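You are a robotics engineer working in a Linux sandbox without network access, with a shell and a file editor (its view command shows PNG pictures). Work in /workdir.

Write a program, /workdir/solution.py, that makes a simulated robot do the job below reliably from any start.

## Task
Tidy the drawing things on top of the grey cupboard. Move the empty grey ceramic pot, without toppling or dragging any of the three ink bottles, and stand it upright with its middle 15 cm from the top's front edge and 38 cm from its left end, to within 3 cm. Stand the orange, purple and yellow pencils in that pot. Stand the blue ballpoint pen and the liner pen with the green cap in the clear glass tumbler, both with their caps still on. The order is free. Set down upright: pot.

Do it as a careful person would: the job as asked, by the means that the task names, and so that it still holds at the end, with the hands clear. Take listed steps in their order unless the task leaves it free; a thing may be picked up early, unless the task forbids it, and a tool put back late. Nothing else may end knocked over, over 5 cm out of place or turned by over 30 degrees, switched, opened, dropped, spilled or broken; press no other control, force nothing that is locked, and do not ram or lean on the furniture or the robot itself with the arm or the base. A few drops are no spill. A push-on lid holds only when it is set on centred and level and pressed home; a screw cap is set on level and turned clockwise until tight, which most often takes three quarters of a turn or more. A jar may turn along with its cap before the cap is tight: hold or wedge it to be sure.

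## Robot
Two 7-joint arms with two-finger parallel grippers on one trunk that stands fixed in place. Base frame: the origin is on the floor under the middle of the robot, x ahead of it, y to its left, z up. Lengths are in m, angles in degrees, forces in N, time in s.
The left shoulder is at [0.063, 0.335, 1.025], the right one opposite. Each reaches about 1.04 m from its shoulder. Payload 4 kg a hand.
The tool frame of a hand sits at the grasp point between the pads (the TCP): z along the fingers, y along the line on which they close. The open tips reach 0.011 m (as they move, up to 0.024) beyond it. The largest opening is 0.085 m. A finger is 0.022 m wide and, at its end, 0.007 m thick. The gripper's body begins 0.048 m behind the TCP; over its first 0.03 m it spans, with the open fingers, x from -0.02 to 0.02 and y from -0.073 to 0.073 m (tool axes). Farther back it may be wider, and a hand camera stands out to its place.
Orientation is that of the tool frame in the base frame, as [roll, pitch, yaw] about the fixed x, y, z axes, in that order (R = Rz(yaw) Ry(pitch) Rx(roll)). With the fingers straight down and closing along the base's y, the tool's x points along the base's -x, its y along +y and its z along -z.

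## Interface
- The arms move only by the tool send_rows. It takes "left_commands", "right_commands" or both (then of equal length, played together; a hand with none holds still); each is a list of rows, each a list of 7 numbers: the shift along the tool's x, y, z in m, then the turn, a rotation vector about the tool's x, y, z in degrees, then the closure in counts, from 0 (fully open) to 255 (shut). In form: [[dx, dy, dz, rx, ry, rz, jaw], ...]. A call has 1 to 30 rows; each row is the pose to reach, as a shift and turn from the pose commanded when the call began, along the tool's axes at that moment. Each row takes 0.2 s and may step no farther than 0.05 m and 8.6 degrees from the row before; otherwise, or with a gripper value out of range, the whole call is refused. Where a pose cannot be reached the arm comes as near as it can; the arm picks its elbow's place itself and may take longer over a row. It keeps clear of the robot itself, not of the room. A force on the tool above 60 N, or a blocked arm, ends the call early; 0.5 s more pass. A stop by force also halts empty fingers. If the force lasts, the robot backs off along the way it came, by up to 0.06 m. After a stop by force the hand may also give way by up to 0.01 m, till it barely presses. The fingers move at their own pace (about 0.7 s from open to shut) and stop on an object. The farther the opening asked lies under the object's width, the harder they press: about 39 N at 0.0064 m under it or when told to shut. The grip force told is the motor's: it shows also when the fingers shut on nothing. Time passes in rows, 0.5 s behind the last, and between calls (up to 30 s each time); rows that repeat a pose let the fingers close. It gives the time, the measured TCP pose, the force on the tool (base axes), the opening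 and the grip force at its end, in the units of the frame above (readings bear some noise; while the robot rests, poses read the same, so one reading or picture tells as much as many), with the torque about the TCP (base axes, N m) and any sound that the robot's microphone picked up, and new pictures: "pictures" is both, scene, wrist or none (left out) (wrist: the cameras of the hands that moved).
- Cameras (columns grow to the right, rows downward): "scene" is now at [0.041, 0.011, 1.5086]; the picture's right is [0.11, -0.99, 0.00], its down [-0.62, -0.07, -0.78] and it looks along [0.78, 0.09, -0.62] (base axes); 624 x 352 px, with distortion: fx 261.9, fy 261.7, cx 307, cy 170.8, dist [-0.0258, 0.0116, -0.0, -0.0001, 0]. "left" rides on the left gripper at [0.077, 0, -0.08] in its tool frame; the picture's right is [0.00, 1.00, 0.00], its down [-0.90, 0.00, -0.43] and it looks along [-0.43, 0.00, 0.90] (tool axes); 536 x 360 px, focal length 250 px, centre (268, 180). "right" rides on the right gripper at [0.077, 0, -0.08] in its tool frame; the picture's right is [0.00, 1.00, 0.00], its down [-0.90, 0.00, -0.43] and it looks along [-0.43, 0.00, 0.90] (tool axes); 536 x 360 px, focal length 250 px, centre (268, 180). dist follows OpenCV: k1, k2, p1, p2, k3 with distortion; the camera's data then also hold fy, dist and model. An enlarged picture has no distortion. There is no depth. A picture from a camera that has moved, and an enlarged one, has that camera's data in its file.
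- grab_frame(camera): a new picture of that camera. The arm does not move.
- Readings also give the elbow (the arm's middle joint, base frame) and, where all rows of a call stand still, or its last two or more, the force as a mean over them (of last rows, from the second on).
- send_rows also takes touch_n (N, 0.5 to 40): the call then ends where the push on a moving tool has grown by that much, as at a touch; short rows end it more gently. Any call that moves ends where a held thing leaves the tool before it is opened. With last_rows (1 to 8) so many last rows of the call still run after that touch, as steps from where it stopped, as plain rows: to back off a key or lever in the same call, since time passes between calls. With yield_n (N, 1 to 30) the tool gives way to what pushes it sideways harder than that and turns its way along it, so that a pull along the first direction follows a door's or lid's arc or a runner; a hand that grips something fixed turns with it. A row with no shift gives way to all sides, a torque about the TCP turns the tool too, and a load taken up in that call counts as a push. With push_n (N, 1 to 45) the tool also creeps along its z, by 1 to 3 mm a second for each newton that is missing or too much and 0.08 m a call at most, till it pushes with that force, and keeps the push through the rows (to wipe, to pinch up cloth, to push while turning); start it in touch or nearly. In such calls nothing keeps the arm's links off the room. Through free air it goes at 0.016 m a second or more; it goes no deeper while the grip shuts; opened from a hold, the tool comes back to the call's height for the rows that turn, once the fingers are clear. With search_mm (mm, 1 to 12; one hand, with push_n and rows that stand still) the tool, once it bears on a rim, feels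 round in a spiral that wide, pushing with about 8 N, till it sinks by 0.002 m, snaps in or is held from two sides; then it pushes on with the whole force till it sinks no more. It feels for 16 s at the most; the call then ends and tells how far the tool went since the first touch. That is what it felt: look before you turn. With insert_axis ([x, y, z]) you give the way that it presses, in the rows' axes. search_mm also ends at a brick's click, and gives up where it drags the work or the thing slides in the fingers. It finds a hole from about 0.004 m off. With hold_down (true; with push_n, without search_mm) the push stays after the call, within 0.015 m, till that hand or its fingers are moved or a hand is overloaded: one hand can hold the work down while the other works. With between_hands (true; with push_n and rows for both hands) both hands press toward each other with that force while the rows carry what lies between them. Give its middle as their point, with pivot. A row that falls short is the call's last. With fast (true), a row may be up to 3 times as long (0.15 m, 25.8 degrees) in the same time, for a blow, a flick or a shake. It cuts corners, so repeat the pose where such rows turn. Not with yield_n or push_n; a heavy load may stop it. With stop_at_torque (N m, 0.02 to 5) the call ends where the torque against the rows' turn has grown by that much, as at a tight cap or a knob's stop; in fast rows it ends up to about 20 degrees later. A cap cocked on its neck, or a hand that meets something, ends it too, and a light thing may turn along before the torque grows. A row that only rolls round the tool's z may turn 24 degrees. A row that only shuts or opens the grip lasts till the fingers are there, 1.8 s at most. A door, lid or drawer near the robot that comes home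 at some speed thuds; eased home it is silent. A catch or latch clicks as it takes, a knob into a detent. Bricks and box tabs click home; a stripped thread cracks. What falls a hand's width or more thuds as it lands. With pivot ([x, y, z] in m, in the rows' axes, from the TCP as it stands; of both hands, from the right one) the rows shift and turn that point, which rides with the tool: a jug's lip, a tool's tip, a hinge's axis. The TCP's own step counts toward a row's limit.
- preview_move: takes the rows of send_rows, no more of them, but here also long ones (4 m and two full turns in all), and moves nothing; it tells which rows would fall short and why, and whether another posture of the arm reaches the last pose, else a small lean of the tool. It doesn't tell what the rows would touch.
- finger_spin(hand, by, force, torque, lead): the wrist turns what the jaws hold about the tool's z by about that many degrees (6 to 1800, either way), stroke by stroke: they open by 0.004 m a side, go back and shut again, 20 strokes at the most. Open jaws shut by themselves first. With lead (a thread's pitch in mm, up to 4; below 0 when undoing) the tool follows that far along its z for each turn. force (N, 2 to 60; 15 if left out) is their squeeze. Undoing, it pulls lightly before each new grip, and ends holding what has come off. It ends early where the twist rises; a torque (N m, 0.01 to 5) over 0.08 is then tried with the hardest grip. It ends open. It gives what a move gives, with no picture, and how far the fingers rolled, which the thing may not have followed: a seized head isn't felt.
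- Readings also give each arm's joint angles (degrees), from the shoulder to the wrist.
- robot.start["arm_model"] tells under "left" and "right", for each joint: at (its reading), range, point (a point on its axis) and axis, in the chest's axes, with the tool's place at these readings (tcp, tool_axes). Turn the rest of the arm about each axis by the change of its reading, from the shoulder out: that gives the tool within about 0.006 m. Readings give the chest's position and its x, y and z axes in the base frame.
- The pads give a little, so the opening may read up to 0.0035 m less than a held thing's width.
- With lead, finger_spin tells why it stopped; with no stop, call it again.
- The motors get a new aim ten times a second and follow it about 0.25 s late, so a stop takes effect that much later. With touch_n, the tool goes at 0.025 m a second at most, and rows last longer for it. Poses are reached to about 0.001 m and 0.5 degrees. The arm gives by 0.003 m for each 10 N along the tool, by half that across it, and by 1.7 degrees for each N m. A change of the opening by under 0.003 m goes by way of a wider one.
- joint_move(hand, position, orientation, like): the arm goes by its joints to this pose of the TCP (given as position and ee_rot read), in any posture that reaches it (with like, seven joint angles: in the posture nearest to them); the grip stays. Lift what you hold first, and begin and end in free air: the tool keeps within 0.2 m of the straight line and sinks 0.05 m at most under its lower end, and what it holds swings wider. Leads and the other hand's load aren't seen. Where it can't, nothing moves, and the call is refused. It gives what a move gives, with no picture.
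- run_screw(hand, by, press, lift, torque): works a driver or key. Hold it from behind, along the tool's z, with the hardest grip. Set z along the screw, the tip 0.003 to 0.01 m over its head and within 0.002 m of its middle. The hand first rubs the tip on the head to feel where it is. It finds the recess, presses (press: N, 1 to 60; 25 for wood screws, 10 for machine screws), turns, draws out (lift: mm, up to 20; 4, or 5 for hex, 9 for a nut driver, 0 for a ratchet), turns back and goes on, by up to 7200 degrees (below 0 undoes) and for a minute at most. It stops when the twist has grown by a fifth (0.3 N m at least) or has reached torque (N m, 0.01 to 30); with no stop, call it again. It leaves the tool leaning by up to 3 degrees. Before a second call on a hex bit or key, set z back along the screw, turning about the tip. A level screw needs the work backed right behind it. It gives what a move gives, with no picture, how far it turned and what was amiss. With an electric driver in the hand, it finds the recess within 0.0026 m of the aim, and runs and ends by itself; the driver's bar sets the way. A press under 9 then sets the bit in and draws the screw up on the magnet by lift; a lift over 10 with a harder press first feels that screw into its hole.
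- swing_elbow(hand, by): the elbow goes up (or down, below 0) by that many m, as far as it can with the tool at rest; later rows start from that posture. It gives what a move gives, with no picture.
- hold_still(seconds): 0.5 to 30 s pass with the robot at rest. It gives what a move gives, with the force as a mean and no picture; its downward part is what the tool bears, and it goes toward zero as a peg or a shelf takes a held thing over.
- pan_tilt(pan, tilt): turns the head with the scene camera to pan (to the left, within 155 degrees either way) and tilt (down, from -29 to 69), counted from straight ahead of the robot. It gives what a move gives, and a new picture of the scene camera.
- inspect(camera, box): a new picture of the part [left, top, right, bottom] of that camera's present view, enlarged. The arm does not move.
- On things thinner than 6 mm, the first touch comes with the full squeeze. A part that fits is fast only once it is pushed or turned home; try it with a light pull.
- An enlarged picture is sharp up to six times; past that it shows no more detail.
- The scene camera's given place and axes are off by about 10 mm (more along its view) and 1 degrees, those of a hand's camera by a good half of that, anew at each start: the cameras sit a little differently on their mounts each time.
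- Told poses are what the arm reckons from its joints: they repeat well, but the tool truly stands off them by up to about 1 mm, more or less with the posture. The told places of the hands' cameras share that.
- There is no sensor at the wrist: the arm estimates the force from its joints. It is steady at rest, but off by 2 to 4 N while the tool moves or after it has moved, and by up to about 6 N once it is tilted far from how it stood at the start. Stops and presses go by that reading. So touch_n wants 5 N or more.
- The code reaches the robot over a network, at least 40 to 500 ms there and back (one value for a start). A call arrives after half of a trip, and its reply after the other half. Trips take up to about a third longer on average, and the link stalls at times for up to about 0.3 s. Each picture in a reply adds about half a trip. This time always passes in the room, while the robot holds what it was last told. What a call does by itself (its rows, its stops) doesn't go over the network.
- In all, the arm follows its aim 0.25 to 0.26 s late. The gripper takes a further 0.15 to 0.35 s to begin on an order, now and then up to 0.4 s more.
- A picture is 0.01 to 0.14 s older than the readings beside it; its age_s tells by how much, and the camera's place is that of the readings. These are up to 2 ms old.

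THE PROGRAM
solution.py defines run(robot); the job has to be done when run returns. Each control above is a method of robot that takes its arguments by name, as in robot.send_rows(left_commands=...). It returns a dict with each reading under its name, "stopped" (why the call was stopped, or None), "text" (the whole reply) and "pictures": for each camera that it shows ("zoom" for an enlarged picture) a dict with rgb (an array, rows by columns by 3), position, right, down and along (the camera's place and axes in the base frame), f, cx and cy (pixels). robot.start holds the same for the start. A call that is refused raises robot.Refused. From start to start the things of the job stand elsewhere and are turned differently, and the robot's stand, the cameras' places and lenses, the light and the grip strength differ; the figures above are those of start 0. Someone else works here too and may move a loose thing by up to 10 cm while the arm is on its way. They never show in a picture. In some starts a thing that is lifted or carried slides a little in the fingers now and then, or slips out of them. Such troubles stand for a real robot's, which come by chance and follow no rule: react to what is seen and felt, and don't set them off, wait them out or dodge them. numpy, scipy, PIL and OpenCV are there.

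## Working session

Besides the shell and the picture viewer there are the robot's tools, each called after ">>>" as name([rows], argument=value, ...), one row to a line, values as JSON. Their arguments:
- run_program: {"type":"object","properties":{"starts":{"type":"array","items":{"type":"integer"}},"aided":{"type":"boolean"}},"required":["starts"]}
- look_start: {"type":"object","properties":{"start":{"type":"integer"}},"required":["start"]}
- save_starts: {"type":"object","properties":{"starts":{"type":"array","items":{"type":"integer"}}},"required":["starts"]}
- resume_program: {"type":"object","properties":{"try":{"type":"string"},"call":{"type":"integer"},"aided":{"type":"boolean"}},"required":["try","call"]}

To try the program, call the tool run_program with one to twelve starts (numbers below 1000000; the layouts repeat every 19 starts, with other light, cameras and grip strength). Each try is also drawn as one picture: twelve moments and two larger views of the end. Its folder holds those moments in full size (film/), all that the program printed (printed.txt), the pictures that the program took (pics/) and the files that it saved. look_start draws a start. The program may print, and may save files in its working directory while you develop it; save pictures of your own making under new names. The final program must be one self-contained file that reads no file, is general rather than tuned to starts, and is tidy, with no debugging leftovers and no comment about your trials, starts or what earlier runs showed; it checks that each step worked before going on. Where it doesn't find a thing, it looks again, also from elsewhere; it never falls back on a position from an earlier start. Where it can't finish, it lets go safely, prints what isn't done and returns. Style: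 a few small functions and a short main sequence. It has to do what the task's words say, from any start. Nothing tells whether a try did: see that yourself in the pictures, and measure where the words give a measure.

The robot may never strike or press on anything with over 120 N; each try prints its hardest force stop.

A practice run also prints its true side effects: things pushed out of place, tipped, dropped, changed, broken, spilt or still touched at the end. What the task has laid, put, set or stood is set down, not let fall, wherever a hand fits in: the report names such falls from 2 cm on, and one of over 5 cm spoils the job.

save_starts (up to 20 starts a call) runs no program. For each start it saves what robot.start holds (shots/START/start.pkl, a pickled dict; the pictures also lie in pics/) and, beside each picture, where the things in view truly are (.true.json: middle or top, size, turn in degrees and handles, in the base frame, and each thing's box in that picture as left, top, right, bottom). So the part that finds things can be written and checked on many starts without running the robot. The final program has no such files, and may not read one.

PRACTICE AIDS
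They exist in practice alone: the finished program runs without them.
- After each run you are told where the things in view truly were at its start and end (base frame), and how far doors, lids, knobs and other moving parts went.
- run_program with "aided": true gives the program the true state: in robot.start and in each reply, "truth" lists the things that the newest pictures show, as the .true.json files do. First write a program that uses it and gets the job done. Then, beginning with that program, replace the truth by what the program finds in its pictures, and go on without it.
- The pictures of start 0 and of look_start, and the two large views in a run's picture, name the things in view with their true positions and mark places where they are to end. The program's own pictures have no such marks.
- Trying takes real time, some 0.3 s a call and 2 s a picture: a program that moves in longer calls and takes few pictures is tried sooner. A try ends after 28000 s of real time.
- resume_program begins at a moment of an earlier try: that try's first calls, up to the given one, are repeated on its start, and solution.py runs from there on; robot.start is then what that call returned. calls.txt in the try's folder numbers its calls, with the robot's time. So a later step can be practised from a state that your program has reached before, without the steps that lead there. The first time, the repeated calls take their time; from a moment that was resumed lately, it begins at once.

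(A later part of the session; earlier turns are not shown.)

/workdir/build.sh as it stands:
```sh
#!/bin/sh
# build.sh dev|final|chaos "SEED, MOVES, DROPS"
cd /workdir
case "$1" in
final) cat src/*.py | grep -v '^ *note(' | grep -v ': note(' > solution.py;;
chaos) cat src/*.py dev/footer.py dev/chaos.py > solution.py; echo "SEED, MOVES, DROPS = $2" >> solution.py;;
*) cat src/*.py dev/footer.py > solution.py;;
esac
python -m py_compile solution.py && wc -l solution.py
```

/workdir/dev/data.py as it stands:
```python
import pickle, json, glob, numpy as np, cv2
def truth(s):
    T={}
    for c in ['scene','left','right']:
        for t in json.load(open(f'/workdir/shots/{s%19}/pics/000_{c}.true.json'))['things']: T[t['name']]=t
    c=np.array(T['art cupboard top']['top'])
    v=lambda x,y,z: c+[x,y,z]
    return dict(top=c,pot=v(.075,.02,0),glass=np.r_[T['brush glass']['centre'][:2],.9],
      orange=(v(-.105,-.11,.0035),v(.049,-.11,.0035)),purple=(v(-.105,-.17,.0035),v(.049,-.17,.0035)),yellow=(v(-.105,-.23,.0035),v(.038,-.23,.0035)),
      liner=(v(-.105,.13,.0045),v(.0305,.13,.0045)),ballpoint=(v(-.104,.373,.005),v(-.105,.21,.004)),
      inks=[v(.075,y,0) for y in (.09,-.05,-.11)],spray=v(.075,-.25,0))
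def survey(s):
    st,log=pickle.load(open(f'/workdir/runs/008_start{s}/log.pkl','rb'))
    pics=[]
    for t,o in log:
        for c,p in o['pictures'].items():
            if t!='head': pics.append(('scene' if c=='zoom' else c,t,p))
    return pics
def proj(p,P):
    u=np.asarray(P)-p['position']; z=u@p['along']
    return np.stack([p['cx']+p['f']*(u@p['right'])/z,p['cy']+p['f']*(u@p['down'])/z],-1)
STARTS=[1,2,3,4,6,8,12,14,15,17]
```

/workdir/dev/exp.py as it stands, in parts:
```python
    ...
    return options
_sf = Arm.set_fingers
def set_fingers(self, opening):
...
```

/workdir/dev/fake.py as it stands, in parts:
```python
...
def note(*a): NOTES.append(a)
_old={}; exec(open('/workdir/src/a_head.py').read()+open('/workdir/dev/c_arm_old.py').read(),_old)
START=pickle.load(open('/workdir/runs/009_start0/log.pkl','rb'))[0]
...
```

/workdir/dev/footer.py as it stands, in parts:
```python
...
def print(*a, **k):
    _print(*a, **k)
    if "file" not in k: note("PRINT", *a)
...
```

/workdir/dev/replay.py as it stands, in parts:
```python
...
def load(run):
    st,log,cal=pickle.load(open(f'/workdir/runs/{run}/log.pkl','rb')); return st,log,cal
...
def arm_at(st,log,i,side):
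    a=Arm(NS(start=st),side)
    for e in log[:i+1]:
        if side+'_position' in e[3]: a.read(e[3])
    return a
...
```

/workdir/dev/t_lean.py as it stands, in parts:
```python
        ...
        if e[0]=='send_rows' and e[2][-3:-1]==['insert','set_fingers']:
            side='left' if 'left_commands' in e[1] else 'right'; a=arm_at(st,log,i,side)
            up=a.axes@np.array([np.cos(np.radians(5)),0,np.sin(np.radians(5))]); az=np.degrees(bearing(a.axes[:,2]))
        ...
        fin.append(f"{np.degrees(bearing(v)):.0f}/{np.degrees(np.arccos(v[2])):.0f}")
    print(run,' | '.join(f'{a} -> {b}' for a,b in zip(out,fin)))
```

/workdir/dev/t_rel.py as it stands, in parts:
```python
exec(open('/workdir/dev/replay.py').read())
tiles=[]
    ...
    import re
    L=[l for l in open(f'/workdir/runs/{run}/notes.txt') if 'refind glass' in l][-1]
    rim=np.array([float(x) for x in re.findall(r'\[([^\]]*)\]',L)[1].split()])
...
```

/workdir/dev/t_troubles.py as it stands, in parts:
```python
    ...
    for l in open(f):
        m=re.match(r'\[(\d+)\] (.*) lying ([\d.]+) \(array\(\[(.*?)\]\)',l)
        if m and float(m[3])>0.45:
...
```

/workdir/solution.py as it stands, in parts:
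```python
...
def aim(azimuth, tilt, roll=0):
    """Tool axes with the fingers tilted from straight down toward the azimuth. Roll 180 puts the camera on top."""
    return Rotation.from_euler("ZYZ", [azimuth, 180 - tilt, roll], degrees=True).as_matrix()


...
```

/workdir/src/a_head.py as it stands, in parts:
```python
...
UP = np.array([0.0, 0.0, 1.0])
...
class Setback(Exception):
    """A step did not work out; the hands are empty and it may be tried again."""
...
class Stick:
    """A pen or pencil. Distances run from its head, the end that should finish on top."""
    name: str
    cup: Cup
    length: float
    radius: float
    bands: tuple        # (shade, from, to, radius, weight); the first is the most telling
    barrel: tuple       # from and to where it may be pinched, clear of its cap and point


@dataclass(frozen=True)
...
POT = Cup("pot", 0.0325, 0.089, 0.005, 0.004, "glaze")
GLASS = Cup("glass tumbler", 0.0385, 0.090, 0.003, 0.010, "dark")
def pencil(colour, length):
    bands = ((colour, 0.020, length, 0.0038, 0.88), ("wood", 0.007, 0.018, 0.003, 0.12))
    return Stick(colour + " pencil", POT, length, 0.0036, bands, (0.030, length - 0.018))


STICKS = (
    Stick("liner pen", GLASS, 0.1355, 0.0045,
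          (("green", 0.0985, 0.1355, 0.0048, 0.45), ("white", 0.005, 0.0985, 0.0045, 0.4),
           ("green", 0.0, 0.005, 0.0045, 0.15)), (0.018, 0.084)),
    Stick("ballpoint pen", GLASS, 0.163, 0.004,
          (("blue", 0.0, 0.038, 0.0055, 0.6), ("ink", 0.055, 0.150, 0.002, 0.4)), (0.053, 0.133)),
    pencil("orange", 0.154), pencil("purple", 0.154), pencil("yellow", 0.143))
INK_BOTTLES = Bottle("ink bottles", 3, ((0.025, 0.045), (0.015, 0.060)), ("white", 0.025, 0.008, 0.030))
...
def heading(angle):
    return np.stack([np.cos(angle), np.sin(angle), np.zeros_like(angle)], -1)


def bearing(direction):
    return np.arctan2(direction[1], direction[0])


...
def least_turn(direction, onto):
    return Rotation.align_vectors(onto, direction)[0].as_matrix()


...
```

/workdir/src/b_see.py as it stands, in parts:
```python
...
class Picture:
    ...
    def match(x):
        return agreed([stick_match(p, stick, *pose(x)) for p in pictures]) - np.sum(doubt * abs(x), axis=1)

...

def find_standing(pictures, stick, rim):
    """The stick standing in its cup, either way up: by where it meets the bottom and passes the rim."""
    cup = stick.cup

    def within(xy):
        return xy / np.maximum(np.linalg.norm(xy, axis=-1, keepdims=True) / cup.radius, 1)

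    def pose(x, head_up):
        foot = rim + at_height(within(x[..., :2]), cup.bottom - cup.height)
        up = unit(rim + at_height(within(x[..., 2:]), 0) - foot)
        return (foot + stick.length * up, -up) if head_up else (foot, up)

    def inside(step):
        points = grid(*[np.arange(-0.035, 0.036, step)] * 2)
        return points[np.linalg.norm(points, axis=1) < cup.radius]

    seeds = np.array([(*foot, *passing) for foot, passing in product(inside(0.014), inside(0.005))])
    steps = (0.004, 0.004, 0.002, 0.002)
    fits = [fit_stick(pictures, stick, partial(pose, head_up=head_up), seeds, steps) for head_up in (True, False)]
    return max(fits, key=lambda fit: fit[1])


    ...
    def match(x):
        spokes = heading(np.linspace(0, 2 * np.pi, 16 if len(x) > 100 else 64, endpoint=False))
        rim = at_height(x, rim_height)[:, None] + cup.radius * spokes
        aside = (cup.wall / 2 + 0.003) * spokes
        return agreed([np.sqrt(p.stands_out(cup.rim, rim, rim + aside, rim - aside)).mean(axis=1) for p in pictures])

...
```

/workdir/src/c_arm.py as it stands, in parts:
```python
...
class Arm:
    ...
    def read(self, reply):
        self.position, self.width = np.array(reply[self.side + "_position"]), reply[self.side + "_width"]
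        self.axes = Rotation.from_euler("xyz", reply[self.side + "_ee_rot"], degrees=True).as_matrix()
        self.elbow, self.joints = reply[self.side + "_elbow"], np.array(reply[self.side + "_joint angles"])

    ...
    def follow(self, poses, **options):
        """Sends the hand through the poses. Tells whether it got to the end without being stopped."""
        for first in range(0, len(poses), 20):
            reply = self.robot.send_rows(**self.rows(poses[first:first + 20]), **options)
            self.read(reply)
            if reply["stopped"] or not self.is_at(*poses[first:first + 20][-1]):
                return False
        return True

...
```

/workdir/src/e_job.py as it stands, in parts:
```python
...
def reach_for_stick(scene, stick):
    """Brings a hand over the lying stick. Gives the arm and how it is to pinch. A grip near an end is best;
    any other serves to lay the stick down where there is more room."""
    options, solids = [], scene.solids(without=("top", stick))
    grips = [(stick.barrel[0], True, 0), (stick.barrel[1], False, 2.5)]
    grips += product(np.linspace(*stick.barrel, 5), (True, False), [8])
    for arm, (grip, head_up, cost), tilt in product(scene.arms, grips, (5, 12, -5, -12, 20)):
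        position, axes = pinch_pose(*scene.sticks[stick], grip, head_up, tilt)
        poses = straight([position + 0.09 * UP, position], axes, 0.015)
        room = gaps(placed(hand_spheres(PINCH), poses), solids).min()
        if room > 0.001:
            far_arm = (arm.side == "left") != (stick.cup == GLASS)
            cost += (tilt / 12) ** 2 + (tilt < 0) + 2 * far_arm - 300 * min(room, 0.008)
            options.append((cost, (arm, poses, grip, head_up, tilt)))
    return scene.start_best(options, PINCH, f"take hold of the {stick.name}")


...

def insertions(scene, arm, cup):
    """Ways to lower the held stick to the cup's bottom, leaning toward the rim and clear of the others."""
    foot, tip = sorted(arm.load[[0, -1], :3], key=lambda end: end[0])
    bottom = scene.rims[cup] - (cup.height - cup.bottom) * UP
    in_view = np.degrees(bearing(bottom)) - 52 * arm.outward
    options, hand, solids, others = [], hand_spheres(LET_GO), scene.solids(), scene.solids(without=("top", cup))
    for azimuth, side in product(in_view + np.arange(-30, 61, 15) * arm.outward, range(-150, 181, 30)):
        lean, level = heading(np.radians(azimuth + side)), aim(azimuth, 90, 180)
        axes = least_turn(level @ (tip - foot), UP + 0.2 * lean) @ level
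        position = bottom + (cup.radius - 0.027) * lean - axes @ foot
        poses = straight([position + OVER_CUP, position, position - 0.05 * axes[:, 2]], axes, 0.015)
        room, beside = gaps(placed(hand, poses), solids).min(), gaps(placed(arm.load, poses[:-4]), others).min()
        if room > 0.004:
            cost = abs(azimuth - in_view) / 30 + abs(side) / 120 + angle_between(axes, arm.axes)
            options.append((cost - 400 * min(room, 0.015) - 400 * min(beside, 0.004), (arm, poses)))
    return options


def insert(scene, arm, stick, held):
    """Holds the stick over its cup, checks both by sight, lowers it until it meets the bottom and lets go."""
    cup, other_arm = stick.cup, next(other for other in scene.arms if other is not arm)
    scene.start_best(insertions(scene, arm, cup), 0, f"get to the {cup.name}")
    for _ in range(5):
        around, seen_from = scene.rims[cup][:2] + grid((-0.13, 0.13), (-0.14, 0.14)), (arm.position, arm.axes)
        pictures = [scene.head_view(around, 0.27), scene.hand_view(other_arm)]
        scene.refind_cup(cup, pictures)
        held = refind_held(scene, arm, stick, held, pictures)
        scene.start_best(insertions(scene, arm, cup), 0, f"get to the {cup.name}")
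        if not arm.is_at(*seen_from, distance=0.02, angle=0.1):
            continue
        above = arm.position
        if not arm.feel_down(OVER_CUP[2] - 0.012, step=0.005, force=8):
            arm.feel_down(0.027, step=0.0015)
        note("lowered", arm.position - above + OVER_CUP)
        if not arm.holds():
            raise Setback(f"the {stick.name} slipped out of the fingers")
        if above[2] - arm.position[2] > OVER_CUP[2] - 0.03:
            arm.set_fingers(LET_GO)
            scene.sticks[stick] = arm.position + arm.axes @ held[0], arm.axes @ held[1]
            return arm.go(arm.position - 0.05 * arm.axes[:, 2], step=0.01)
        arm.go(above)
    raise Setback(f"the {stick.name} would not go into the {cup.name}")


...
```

View /workdir/dev/m.png

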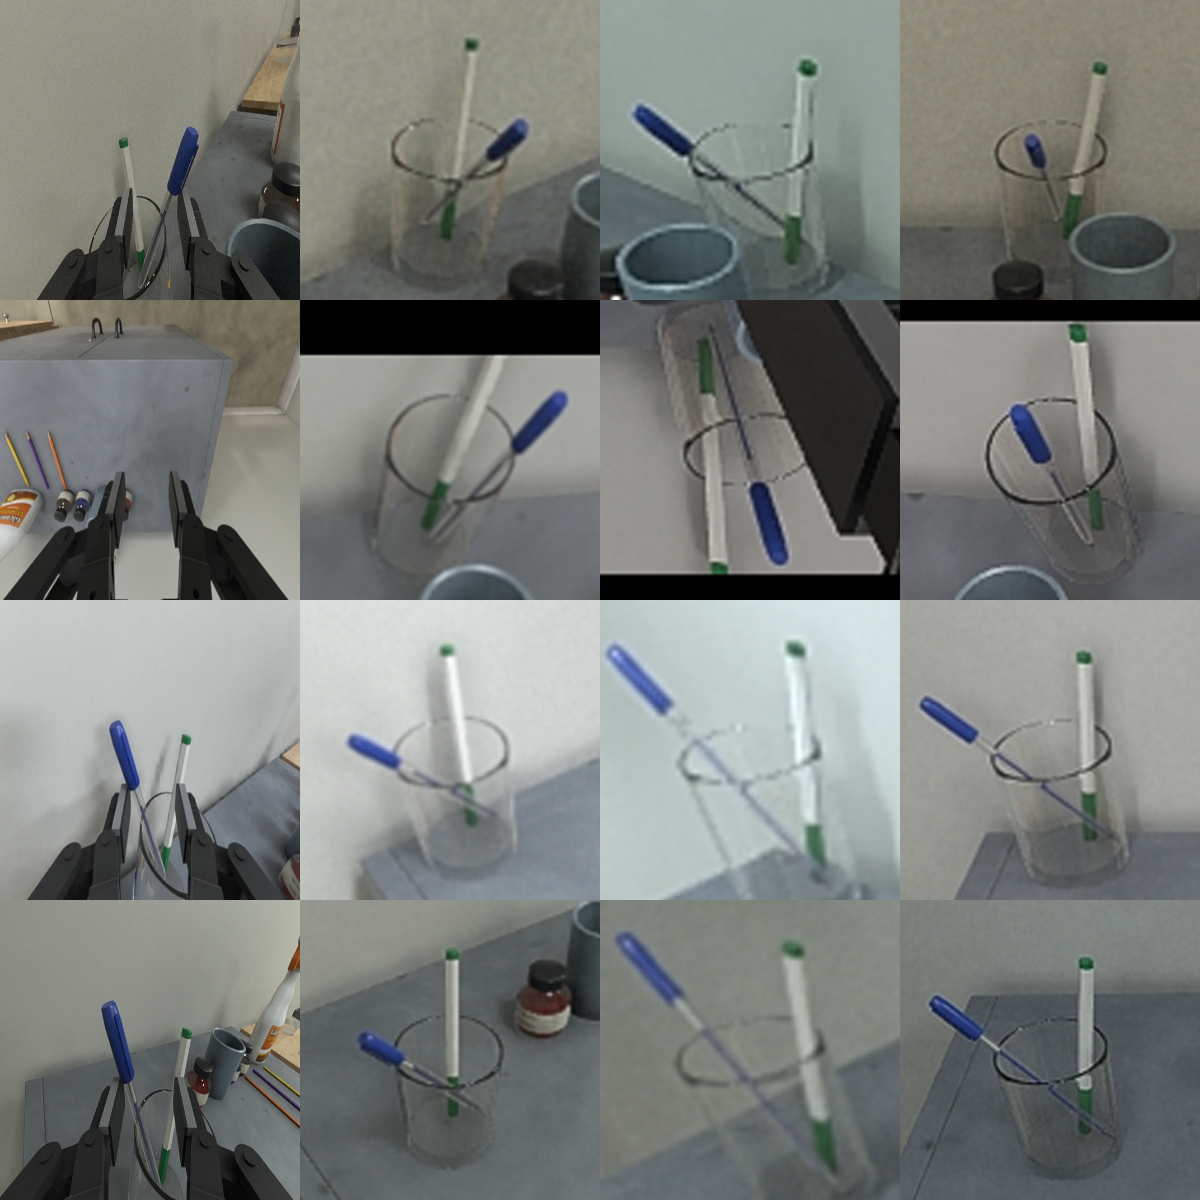

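```bash
cd /workdir && cat > dev/t_lean2.py <<'E'
exec(open('/workdir/dev/replay.py').read())
import re
for run in sys.argv[1:]:
    run=run.split('/')[-1]
    st,log,cal=load(run); out=[]
    for i,e in enumerate(log):
        if e[0]=='send_rows' and 'insert' in e[2] and e[2][e[2].index('insert')+1]=='set_fingers':
            side='left' if 'left_commands' in e[1] else 'right'; a=arm_at(st,log,i,side)
            up=a.axes@np.array([np.cos(np.radians(5)),0,np.sin(np.radians(5))]); az=np.degrees(bearing(a.axes[:,2]))
            out.append(f"{side[0]} az{az:4.0f} side{(np.degrees(bearing(up))-az+180)%360-180:5.0f}/{np.degrees(np.arccos(up[2])):2.0f}")
    L=[l for l in open(f'/workdir/runs/{run}/notes.txt') if 'standing' in l][-5:]; fin=[]
    for l in L:
        v=np.array([float(x) for x in re.findall(r'array\(\[(.*?)\]\)',l)[1].split(',')]); v*=np.sign(v[2])
        fin.append(f"{np.degrees(bearing(v)):4.0f}/{np.degrees(np.arccos(v[2])):2.0f}")
    print(run,' | '.join(f'{a} -> {b}' for a,b in zip(out,fin)))
E
python dev/t_lean2.py runs/011_* runs/013_* runs/016_start41
```

```text
011_start23 l az -50 side  -18/20 ->  -84/14 | l az -52 side   65/10 ->  109/39 | r az  52 side   -1/20 ->  119/14 | r az  53 side  -52/14 ->   52/19 | r az  51 side   38/16 ->  -30/14
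011_start25 l az -38 side    1/20 ->  -45/14 | l az -40 side   31/18 ->   21/38 | r az  47 side   -0/47 ->   52/10 | r az  47 side   78/10 -> -179/16 | r az  49 side  -37/17 ->  -16/15
011_start26 l az -32 side  -15/21 ->  -64/14 | l az -35 side   47/15 ->  118/39 | r az  52 side    0/20 -> -140/13 | r az  53 side  -47/15 ->   42/18 | r az  52 side  170/ 2 ->  -57/18
011_start27 l az -34 side  -20/18 ->  -68/12 | l az -36 side   50/15 ->  113/38 | r az  56 side    0/45 ->   61/12 | r az  56 side   68/10 -> -177/16 | r az  56 side  -75/10 ->  -65/13
011_start28 l az -33 side   -0/23 ->  -33/14 | l az -35 side   32/19 ->   27/17 | r az  56 side    0/46 ->   52/17 | r az  56 side  -82/10 ->  -64/14 | r az  56 side   80/10 -> -177/17
011_start29 l az -37 side    1/21 ->  -37/16 | l az -39 side   34/18 ->   34/38 | r az  51 side    0/46 ->   54/14 | r az  52 side -107/ 6 -> -103/15 | r az  51 side   78/10 -> -176/15
011_start30 l az -33 side   -0/20 ->  -23/16 | l az -34 side   49/15 ->  117/38 | r az  56 side   -0/45 ->   48/14 | r az  55 side   74/10 -> -172/17 | r az  56 side  -77/10 ->  -62/15
011_start31 l az -45 side    0/21 ->  -45/14 | l az -47 side   32/19 ->   13/37 | r az  51 side   -1/20 ->  125/12 | r az  53 side  -55/13 ->   53/16 | r az  50 side   35/17 ->  -57/16
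013_start32 l az -37 side   -0/20 ->  -38/13 | l az -35 side  -34/18 -> -106/38 | r az  52 side    1/22 ->   50/14 | r az  53 side  -49/15 ->  -66/18 | r az  50 side   34/18 ->  104/17
013_start33 l az -34 side    1/21 ->  -37/15 | l az -36 side   31/19 ->   37/38 | r az  52 side   -0/19 ->   43/15 | r az  52 side  -55/14 ->  -49/15 | r az  52 side   90/10 ->  180/17
013_start34 l az -42 side    0/21 ->  -43/14 | l az -44 side   31/19 ->   18/15 | r az  47 side   -1/21 ->   45/15 | r az  47 side -109/ 6 ->  -97/18 | r az  46 side   57/13 ->  134/14
013_start35 l az -37 side    1/21 ->  -35/15 | l az -38 side   49/15 ->  125/36 | r az  47 side   -1/19 ->   47/15 | r az  48 side  106/ 6 ->  136/18 | r az  62 side  -79/10 ->  -52/12
013_start36 l az -30 side    0/21 ->  -31/14 | l az -32 side   32/19 ->   25/40 | r az  56 side    1/20 ->   59/15 | r az  56 side  112/ 6 -> -128/17 | r az  71 side  -83/10 ->  -41/12
013_start37 l az -30 side    0/20 ->  -27/16 | l az -31 side   46/16 ->  116/37 | r az  52 side   -0/21 ->   43/14 | r az  52 side  103/ 5 -> -153/16 | r az  52 side  -74/10 ->  -70/13
013_start38 l az -36 side    1/20 ->  -11/14 | l az -38 side   47/15 ->   99/28 | r az  51 side    0/20 ->   48/16 | r az  51 side   66/10 ->  137/17 | r az  52 side  -73/ 6 -> -104/15
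013_start39 l az -31 side   -1/21 ->  -24/15 | l az -32 side   48/15 ->  113/39 | r az  56 side    0/20 ->   58/15 | r az  55 side   76/10 ->  142/17 | r az  56 side  -71/10 ->  -63/14
013_start40 l az -30 side    0/21 ->  -23/20 | l az -31 side   48/15 ->  130/37 | r az  56 side    0/20 ->   50/16 | r az  57 side  -76/10 ->  -65/17 | r az  55 side   56/14 ->  164/12
013_start41 l az -47 side   -1/21 ->  -46/15 | l az -48 side   59/11 ->  101/38 | r az  52 side    0/20 ->   49/15 | r az  52 side   79/10 ->  132/18 | r az  52 side  -77/10 ->  -69/14
013_start42 l az -50 side  -18/20 ->  -83/12 | l az -52 side   64/11 ->  116/37 | r az  51 side   -0/20 ->   56/10 | r az  51 side   67/10 ->  108/21 | r az  52 side  -76/11 ->  -65/10
013_start43 l az -37 side    1/21 ->  -38/16 | l az -39 side   48/15 ->  106/24 | r az  52 side    1/22 ->   48/15 | r az  51 side   80/10 -> -177/16 | r az  52 side  -81/10 ->  -68/14
016_start41 
```

```bash
cd /workdir && cat > dev/t_lean2.py <<'E'
exec(open('/workdir/dev/replay.py').read())
import re
for run in sys.argv[1:]:
    run=run.split('/')[-1]
    st,log,cal=load(run); out=[]
    notes=open(f'/workdir/runs/{run}/notes.txt').read().split('\n')
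    tilt=5
    for l in notes:
        m=re.match(r'\[(\d+)\] pinch (\w+) ([\d.]+) (\w+) (-?\d+)',l)
        if m: tilt=int(m[5]); hu=m[4]; grip=float(m[3])
        m=re.match(r'\[(\d+)\] lowered',l)
        if m:
            i=int(m[1])-1; e=log[i]
            side='left' if 'left_commands' in e[1] else 'right'; a=arm_at(st,log,i,side)
            up=a.axes@np.array([np.cos(np.radians(tilt)),0,-np.sin(np.radians(tilt))]); az=np.degrees(bearing(a.axes[:,2]))
            out.append(f"{side[0]} {grip:.3f}{hu[0]} az{az:4.0f} side{(np.degrees(bearing(up))-az+180)%360-180:5.0f}/{np.degrees(np.arccos(up[2])):2.0f}")
    L=[l for l in notes if 'standing' in l][-5:]; fin=[]
    for l in L:
        v=np.array([float(x) for x in re.findall(r'array\(\[(.*?)\]\)',l)[1].split(',')]); v*=np.sign(v[2])
        fin.append(f"{np.degrees(bearing(v)):4.0f}/{np.degrees(np.arccos(v[2])):2.0f}")
    print(run,' | '.join(out),' => ',' '.join(fin))
E
python dev/t_lean2.py runs/013_start3[2-6] runs/014_* runs/015_* runs/016_*
```

```text
013_start32 l 0.018T az -37 side   -2/10 | l 0.053T az -35 side  -66/12 | r 0.030T az  52 side    1/12 | r 0.030T az  53 side  -91/11 | r 0.030T az  50 side   69/11  =>   -38/13 -106/38   50/14  -66/18  104/17
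013_start33 l 0.018T az -34 side    1/11 | l 0.053T az -36 side   57/12 | r 0.030T az  52 side    0/ 9 | r 0.030T az  53 side -103/12 | r 0.030T az  52 side  137/15  =>   -37/15   37/38   43/15  -49/15  180/17
013_start34 l 0.018T az -42 side   -1/11 | l 0.053T az -44 side   58/11 | r 0.030T az  47 side   -2/11 | r 0.030T az  47 side -154/13 | r 0.030T az  46 side  108/12  =>   -43/14   18/15   45/15  -97/18  134/14
013_start35 l 0.018T az -37 side    2/11 | l 0.053T az -38 side   91/11 | r 0.030T az  47 side    2/ 9 | r 0.030T az  48 side  153/13 | r 0.030T az  62 side -131/13  =>   -35/15  125/36   47/15  136/18  -52/12
013_start36 l 0.018T az -30 side    1/11 | l 0.053T az -32 side   64/11 | r 0.030T az  56 side    2/11 | r 0.030T az  56 side  155/14 | r 0.030T az  71 side -132/13  =>   -31/14   25/40   59/15 -128/17  -41/12
014_start23 l 0.018T az -50 side  -38/10 | l 0.053T az -52 side  122/12 | r 0.030T az  52 side   -2/ 9 | r 0.030T az  51 side  120/11 | r 0.030T az  52 side -129/13  =>   -91/13  106/39   47/14  180/16  -67/16
014_start25 l 0.050T az -38 side   -1/ 9 | l 0.053T az -36 side  -61/12 | r 0.030T az  48 side   -1/ 9 | r 0.030T az  47 side  128/12 | r 0.030T az  48 side -153/13  =>   -42/14  -90/37   45/18  177/16 -106/13
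014_start26 l 0.018T az -33 side  -34/11 | l 0.053T az -35 side   94/11 | r 0.136F az  52 side   -0/10 | r 0.030T az  51 side  129/12 | r 0.030T az  52 side -132/13  =>   -76/14  116/39   47/16 -178/16  -71/16
014_start28 l 0.018T az -34 side    0/11 | l 0.053T az -36 side   59/11 | r 0.030T az  56 side    0/ 8 | r 0.030T az  56 side -156/14 | r 0.030T az  40 side  103/12  =>   -33/14  137/36   57/16 -108/15  131/15
014_start29 l 0.018T az -37 side    1/12 | l 0.053T az -39 side   58/12 | r 0.030T az  52 side   -0/ 9 | r 0.030T az  53 side  -75/10 | r 0.030T az  65 side  102/12  =>   -37/15   37/37   -5/17  157/17   37/13
014_start33 l 0.018T az -35 side    0/11 | l 0.053T az -36 side   62/12 | r 0.030T az  52 side   -2/ 8 | r 0.030T az  52 side  109/12 | r 0.030T az  53 side  -72/10  =>   -35/14   39/38   -3/17   52/14  162/13
014_start34 l 0.018T az -42 side    1/12 | l 0.053T az -44 side   61/11 | r 0.030T az  47 side    1/ 9 | r 0.030T az  47 side -129/13 | r 0.030T az  46 side  121/12  =>   -41/14   38/38   49/15  -73/14 -120/36
014_start41 l 0.018T az -46 side  -33/11 | l 0.053T az -49 side  121/11 | r 0.030T az  52 side    2/10 | r 0.030T az  52 side  129/13 | r 0.030T az  52 side -149/11  =>   -84/13  113/38   56/15  131/19 -101/15
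015_start23 r 0.030T az  52 side    0/ 9 | r 0.030T az  51 side   77/10 | r 0.030T az  53 side  -93/11  =>   -36/15  158/43  125/11  -49/ 4  -40/16
015_start26 l 0.018T az -34 side   -0/11 | r 0.030T az  52 side    0/ 9 | l 0.133F az -32 side  -72/11 | r 0.030T az  51 side  122/12 | r 0.030T az  52 side -130/13  =>   -36/12 -101/15   47/15 -179/16  -67/16
015_start29 l 0.018T az -37 side    0/11 | l 0.053T az -39 side   94/11 | r 0.030T az  36 side  101/11 | r 0.030T az  36 side  179/11 | r 0.136F az  85 side  -69/11  =>   -34/16  111/37   16/14  111/14 -152/15
015_start34 r 0.030T az  47 side    1/ 8 | r 0.030T az  47 side  128/12 | r 0.030T az  47 side -129/13 | l 0.133F az -40 side  -70/11  =>   -40/13 -108/14   52/13  176/16  -72/16
015_start39 l 0.018T az -31 side    0/12 | r 0.030T az  56 side    0/10 | r 0.030T az  55 side   93/11 | l 0.133F az -30 side -102/11 | r 0.030T az  56 side  152/11  =>   -32/14 -124/13   52/13  -68/33 -164/17
015_start41 l 0.053T az -47 side    0/11 | r 0.030T az  52 side   -2/11 | l 0.030T az -52 side  -38/10 | r 0.030T az  51 side  109/12  =>   128/17  -49/38   42/16  -80/17  168/13
016_start23 l 0.053T az -50 side  -33/12 | l 0.018T az -65 side  -95/11 | r 0.030T az  52 side    1/ 8 | r 0.030T az  52 side  154/13 | r 0.030T az  67 side -102/11  =>  -154/12  -76/39   45/15 -156/14  -37/14
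016_start27 l 0.053T az -34 side  -33/11 | l 0.018T az -35 side -103/12 | r 0.030T az  56 side   -1/10 | r 0.030T az  56 side  152/12 | r 0.030T az  73 side  -94/11  =>  -154/15  -62/38   50/14  -34/17 -166/14
016_start33 l 0.018T az -34 side    1/11 | r 0.030T az  52 side    1/ 9 | l 0.053T az -36 side   88/12 | r 0.030T az  51 side   76/10 | r 0.030T az  52 side  134/14  =>   -34/15  117/38  173/16   60/18  124/11
016_start41 l 0.018T az -46 side  -36/11 | l 0.053T az -46 side  -87/11 | r 0.030T az  52 side    3/ 9 | r 0.030T az  54 side  -90/11 | r 0.030T az  68 side   87/12  =>   -76/15  165/56  173/11   37/14   13/ 7
```

```bash
cd /workdir && cp -r src dev/src_v3 && python - <<'E'
import re
def sub(f,a,b):
    s=open(f).read(); assert s.count(a)==1,(f,a); open(f,'w').write(s.replace(a,b))
sub('src/a_head.py','''    barrel: tuple       # from and to where it may be pinched, clear of its cap and point
''','''    barrel: tuple       # from and to where it may be pinched, clear of its cap and point
    leans: tuple        # the ways in which it may be leant on the rim, in degrees from where the fingers point
''')
sub('src/a_head.py','''    return Stick(colour + " pencil", POT, length, 0.0036, bands, (0.030, length - 0.018))


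STICKS = (
    Stick("liner pen", GLASS, 0.1355, 0.0045,
          (("green", 0.0985, 0.1355, 0.0048, 0.45), ("white", 0.005, 0.0985, 0.0045, 0.4),
           ("green", 0.0, 0.005, 0.0045, 0.15)), (0.018, 0.084)),
    Stick("ballpoint pen", GLASS, 0.163, 0.004,
          (("blue", 0.0, 0.038, 0.0055, 0.6), ("ink", 0.055, 0.150, 0.002, 0.4)), (0.053, 0.133)),
''','''    return Stick(colour + " pencil", POT, length, 0.0036, bands, (0.030, length - 0.018), tuple(range(-150, 181, 30)))


# The ballpoint is top-heavy and has to lean away from the fingers; the liner leaves it that side of the glass.
STICKS = (
    Stick("liner pen", GLASS, 0.1355, 0.0045,
          (("green", 0.0985, 0.1355, 0.0048, 0.45), ("white", 0.005, 0.0985, 0.0045, 0.4),
           ("green", 0.0, 0.005, 0.0045, 0.15)), (0.018, 0.084), (60, 90, -90, 120, -120)),
    Stick("ballpoint pen", GLASS, 0.163, 0.004,
          (("blue", 0.0, 0.038, 0.0055, 0.6), ("ink", 0.055, 0.150, 0.002, 0.4)), (0.053, 0.133),
          (0, -30, 30, -60, 60)),
''')
sub('src/e_job.py','''    """Brings a hand over the lying stick. Gives the arm and how it is to pinch. A grip near an end is best;
    any other serves to lay the stick down where there is more room."""''','''    """Brings a hand over the lying stick. Gives the arm and how it is to pinch. A grip near the head is best;
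    any other serves to lay the stick down where there is more room."""''')
sub('src/e_job.py','''    grips = [(stick.barrel[0], True, 0), (stick.barrel[1], False, 2.5)]
    grips += product(np.linspace(*stick.barrel, 5), (True, False), [8])
''','''    grips = [(stick.barrel[0], True, 0), *product(np.linspace(*stick.barrel, 5), (True, False), [8])]
''')
sub('src/e_job.py','''def insertions(scene, arm, cup):
    """Ways to lower the held stick to the cup's bottom, leaning toward the rim and clear of the others."""
    foot, tip = sorted(arm.load[[0, -1], :3], key=lambda end: end[0])
''','''def insertions(scene, arm, stick):
    """Ways to lower the held stick to its cup's bottom, leaning toward the rim and clear of the others."""
    cup, (head, foot) = stick.cup, arm.load[[0, -1], :3]
''')
sub('src/e_job.py','''    for azimuth, side in product(in_view + np.arange(-30, 61, 15) * arm.outward, range(-150, 181, 30)):
        lean, level = heading(np.radians(azimuth + side)), aim(azimuth, 90, 180)
        axes = least_turn(level @ (tip - foot), UP + 0.2 * lean) @ level
''','''    for azimuth, side in product(in_view + np.arange(-30, 61, 15) * arm.outward, stick.leans):
        lean, level = heading(np.radians(azimuth + side * arm.outward)), aim(azimuth, 90, 180)
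        axes = least_turn(level @ (head - foot), UP + 0.2 * lean) @ level
''')
s=open('src/e_job.py').read()
s=s.replace('insertions(scene, arm, cup), 0','insertions(scene, arm, stick), 0')
open('src/e_job.py','w').write(s)
sub('src/e_job.py','''    cup, other_arm = stick.cup, next(other for other in scene.arms if other is not arm)
''','''    cup, other_arm = stick.cup, next(other for other in scene.arms if other is not arm)
    if held[1][0] > 0:
        raise Setback(f"the {stick.name} has to be laid down and taken the other way round")
''')
E
./build.sh dev; cat >> solution.py <<'E'
def next_thing(scene, tries):
    return next((k for k in STICKS[:2] if not tries[k]), None)
E
awk 'length>120' src/*.py; grep -n "pinch_pose" -A4 src/e_job.py | head -12
```

```text
983 solution.py
67:def pinch_pose(head, axis, grip, head_up, tilt):
68-    """The hand's pose for pinching a lying stick, with the camera toward the end that is to go up."""
69-    axes = aim(np.degrees(bearing(axis if head_up else -axis)), tilt)
70-    return head + grip * axis - FINGERTIP * axes[:, 2], axes
71-
--
79:        position, axes = pinch_pose(*scene.sticks[stick], grip, head_up, tilt)
80-        poses = straight([position + 0.09 * UP, position], axes, 0.015)
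81-        room = gaps(placed(hand_spheres(PINCH), poses), solids).min()
82-        if room > 0.001:
83-            far_arm = (arm.side == "left") != (stick.cup == GLASS)
--
```

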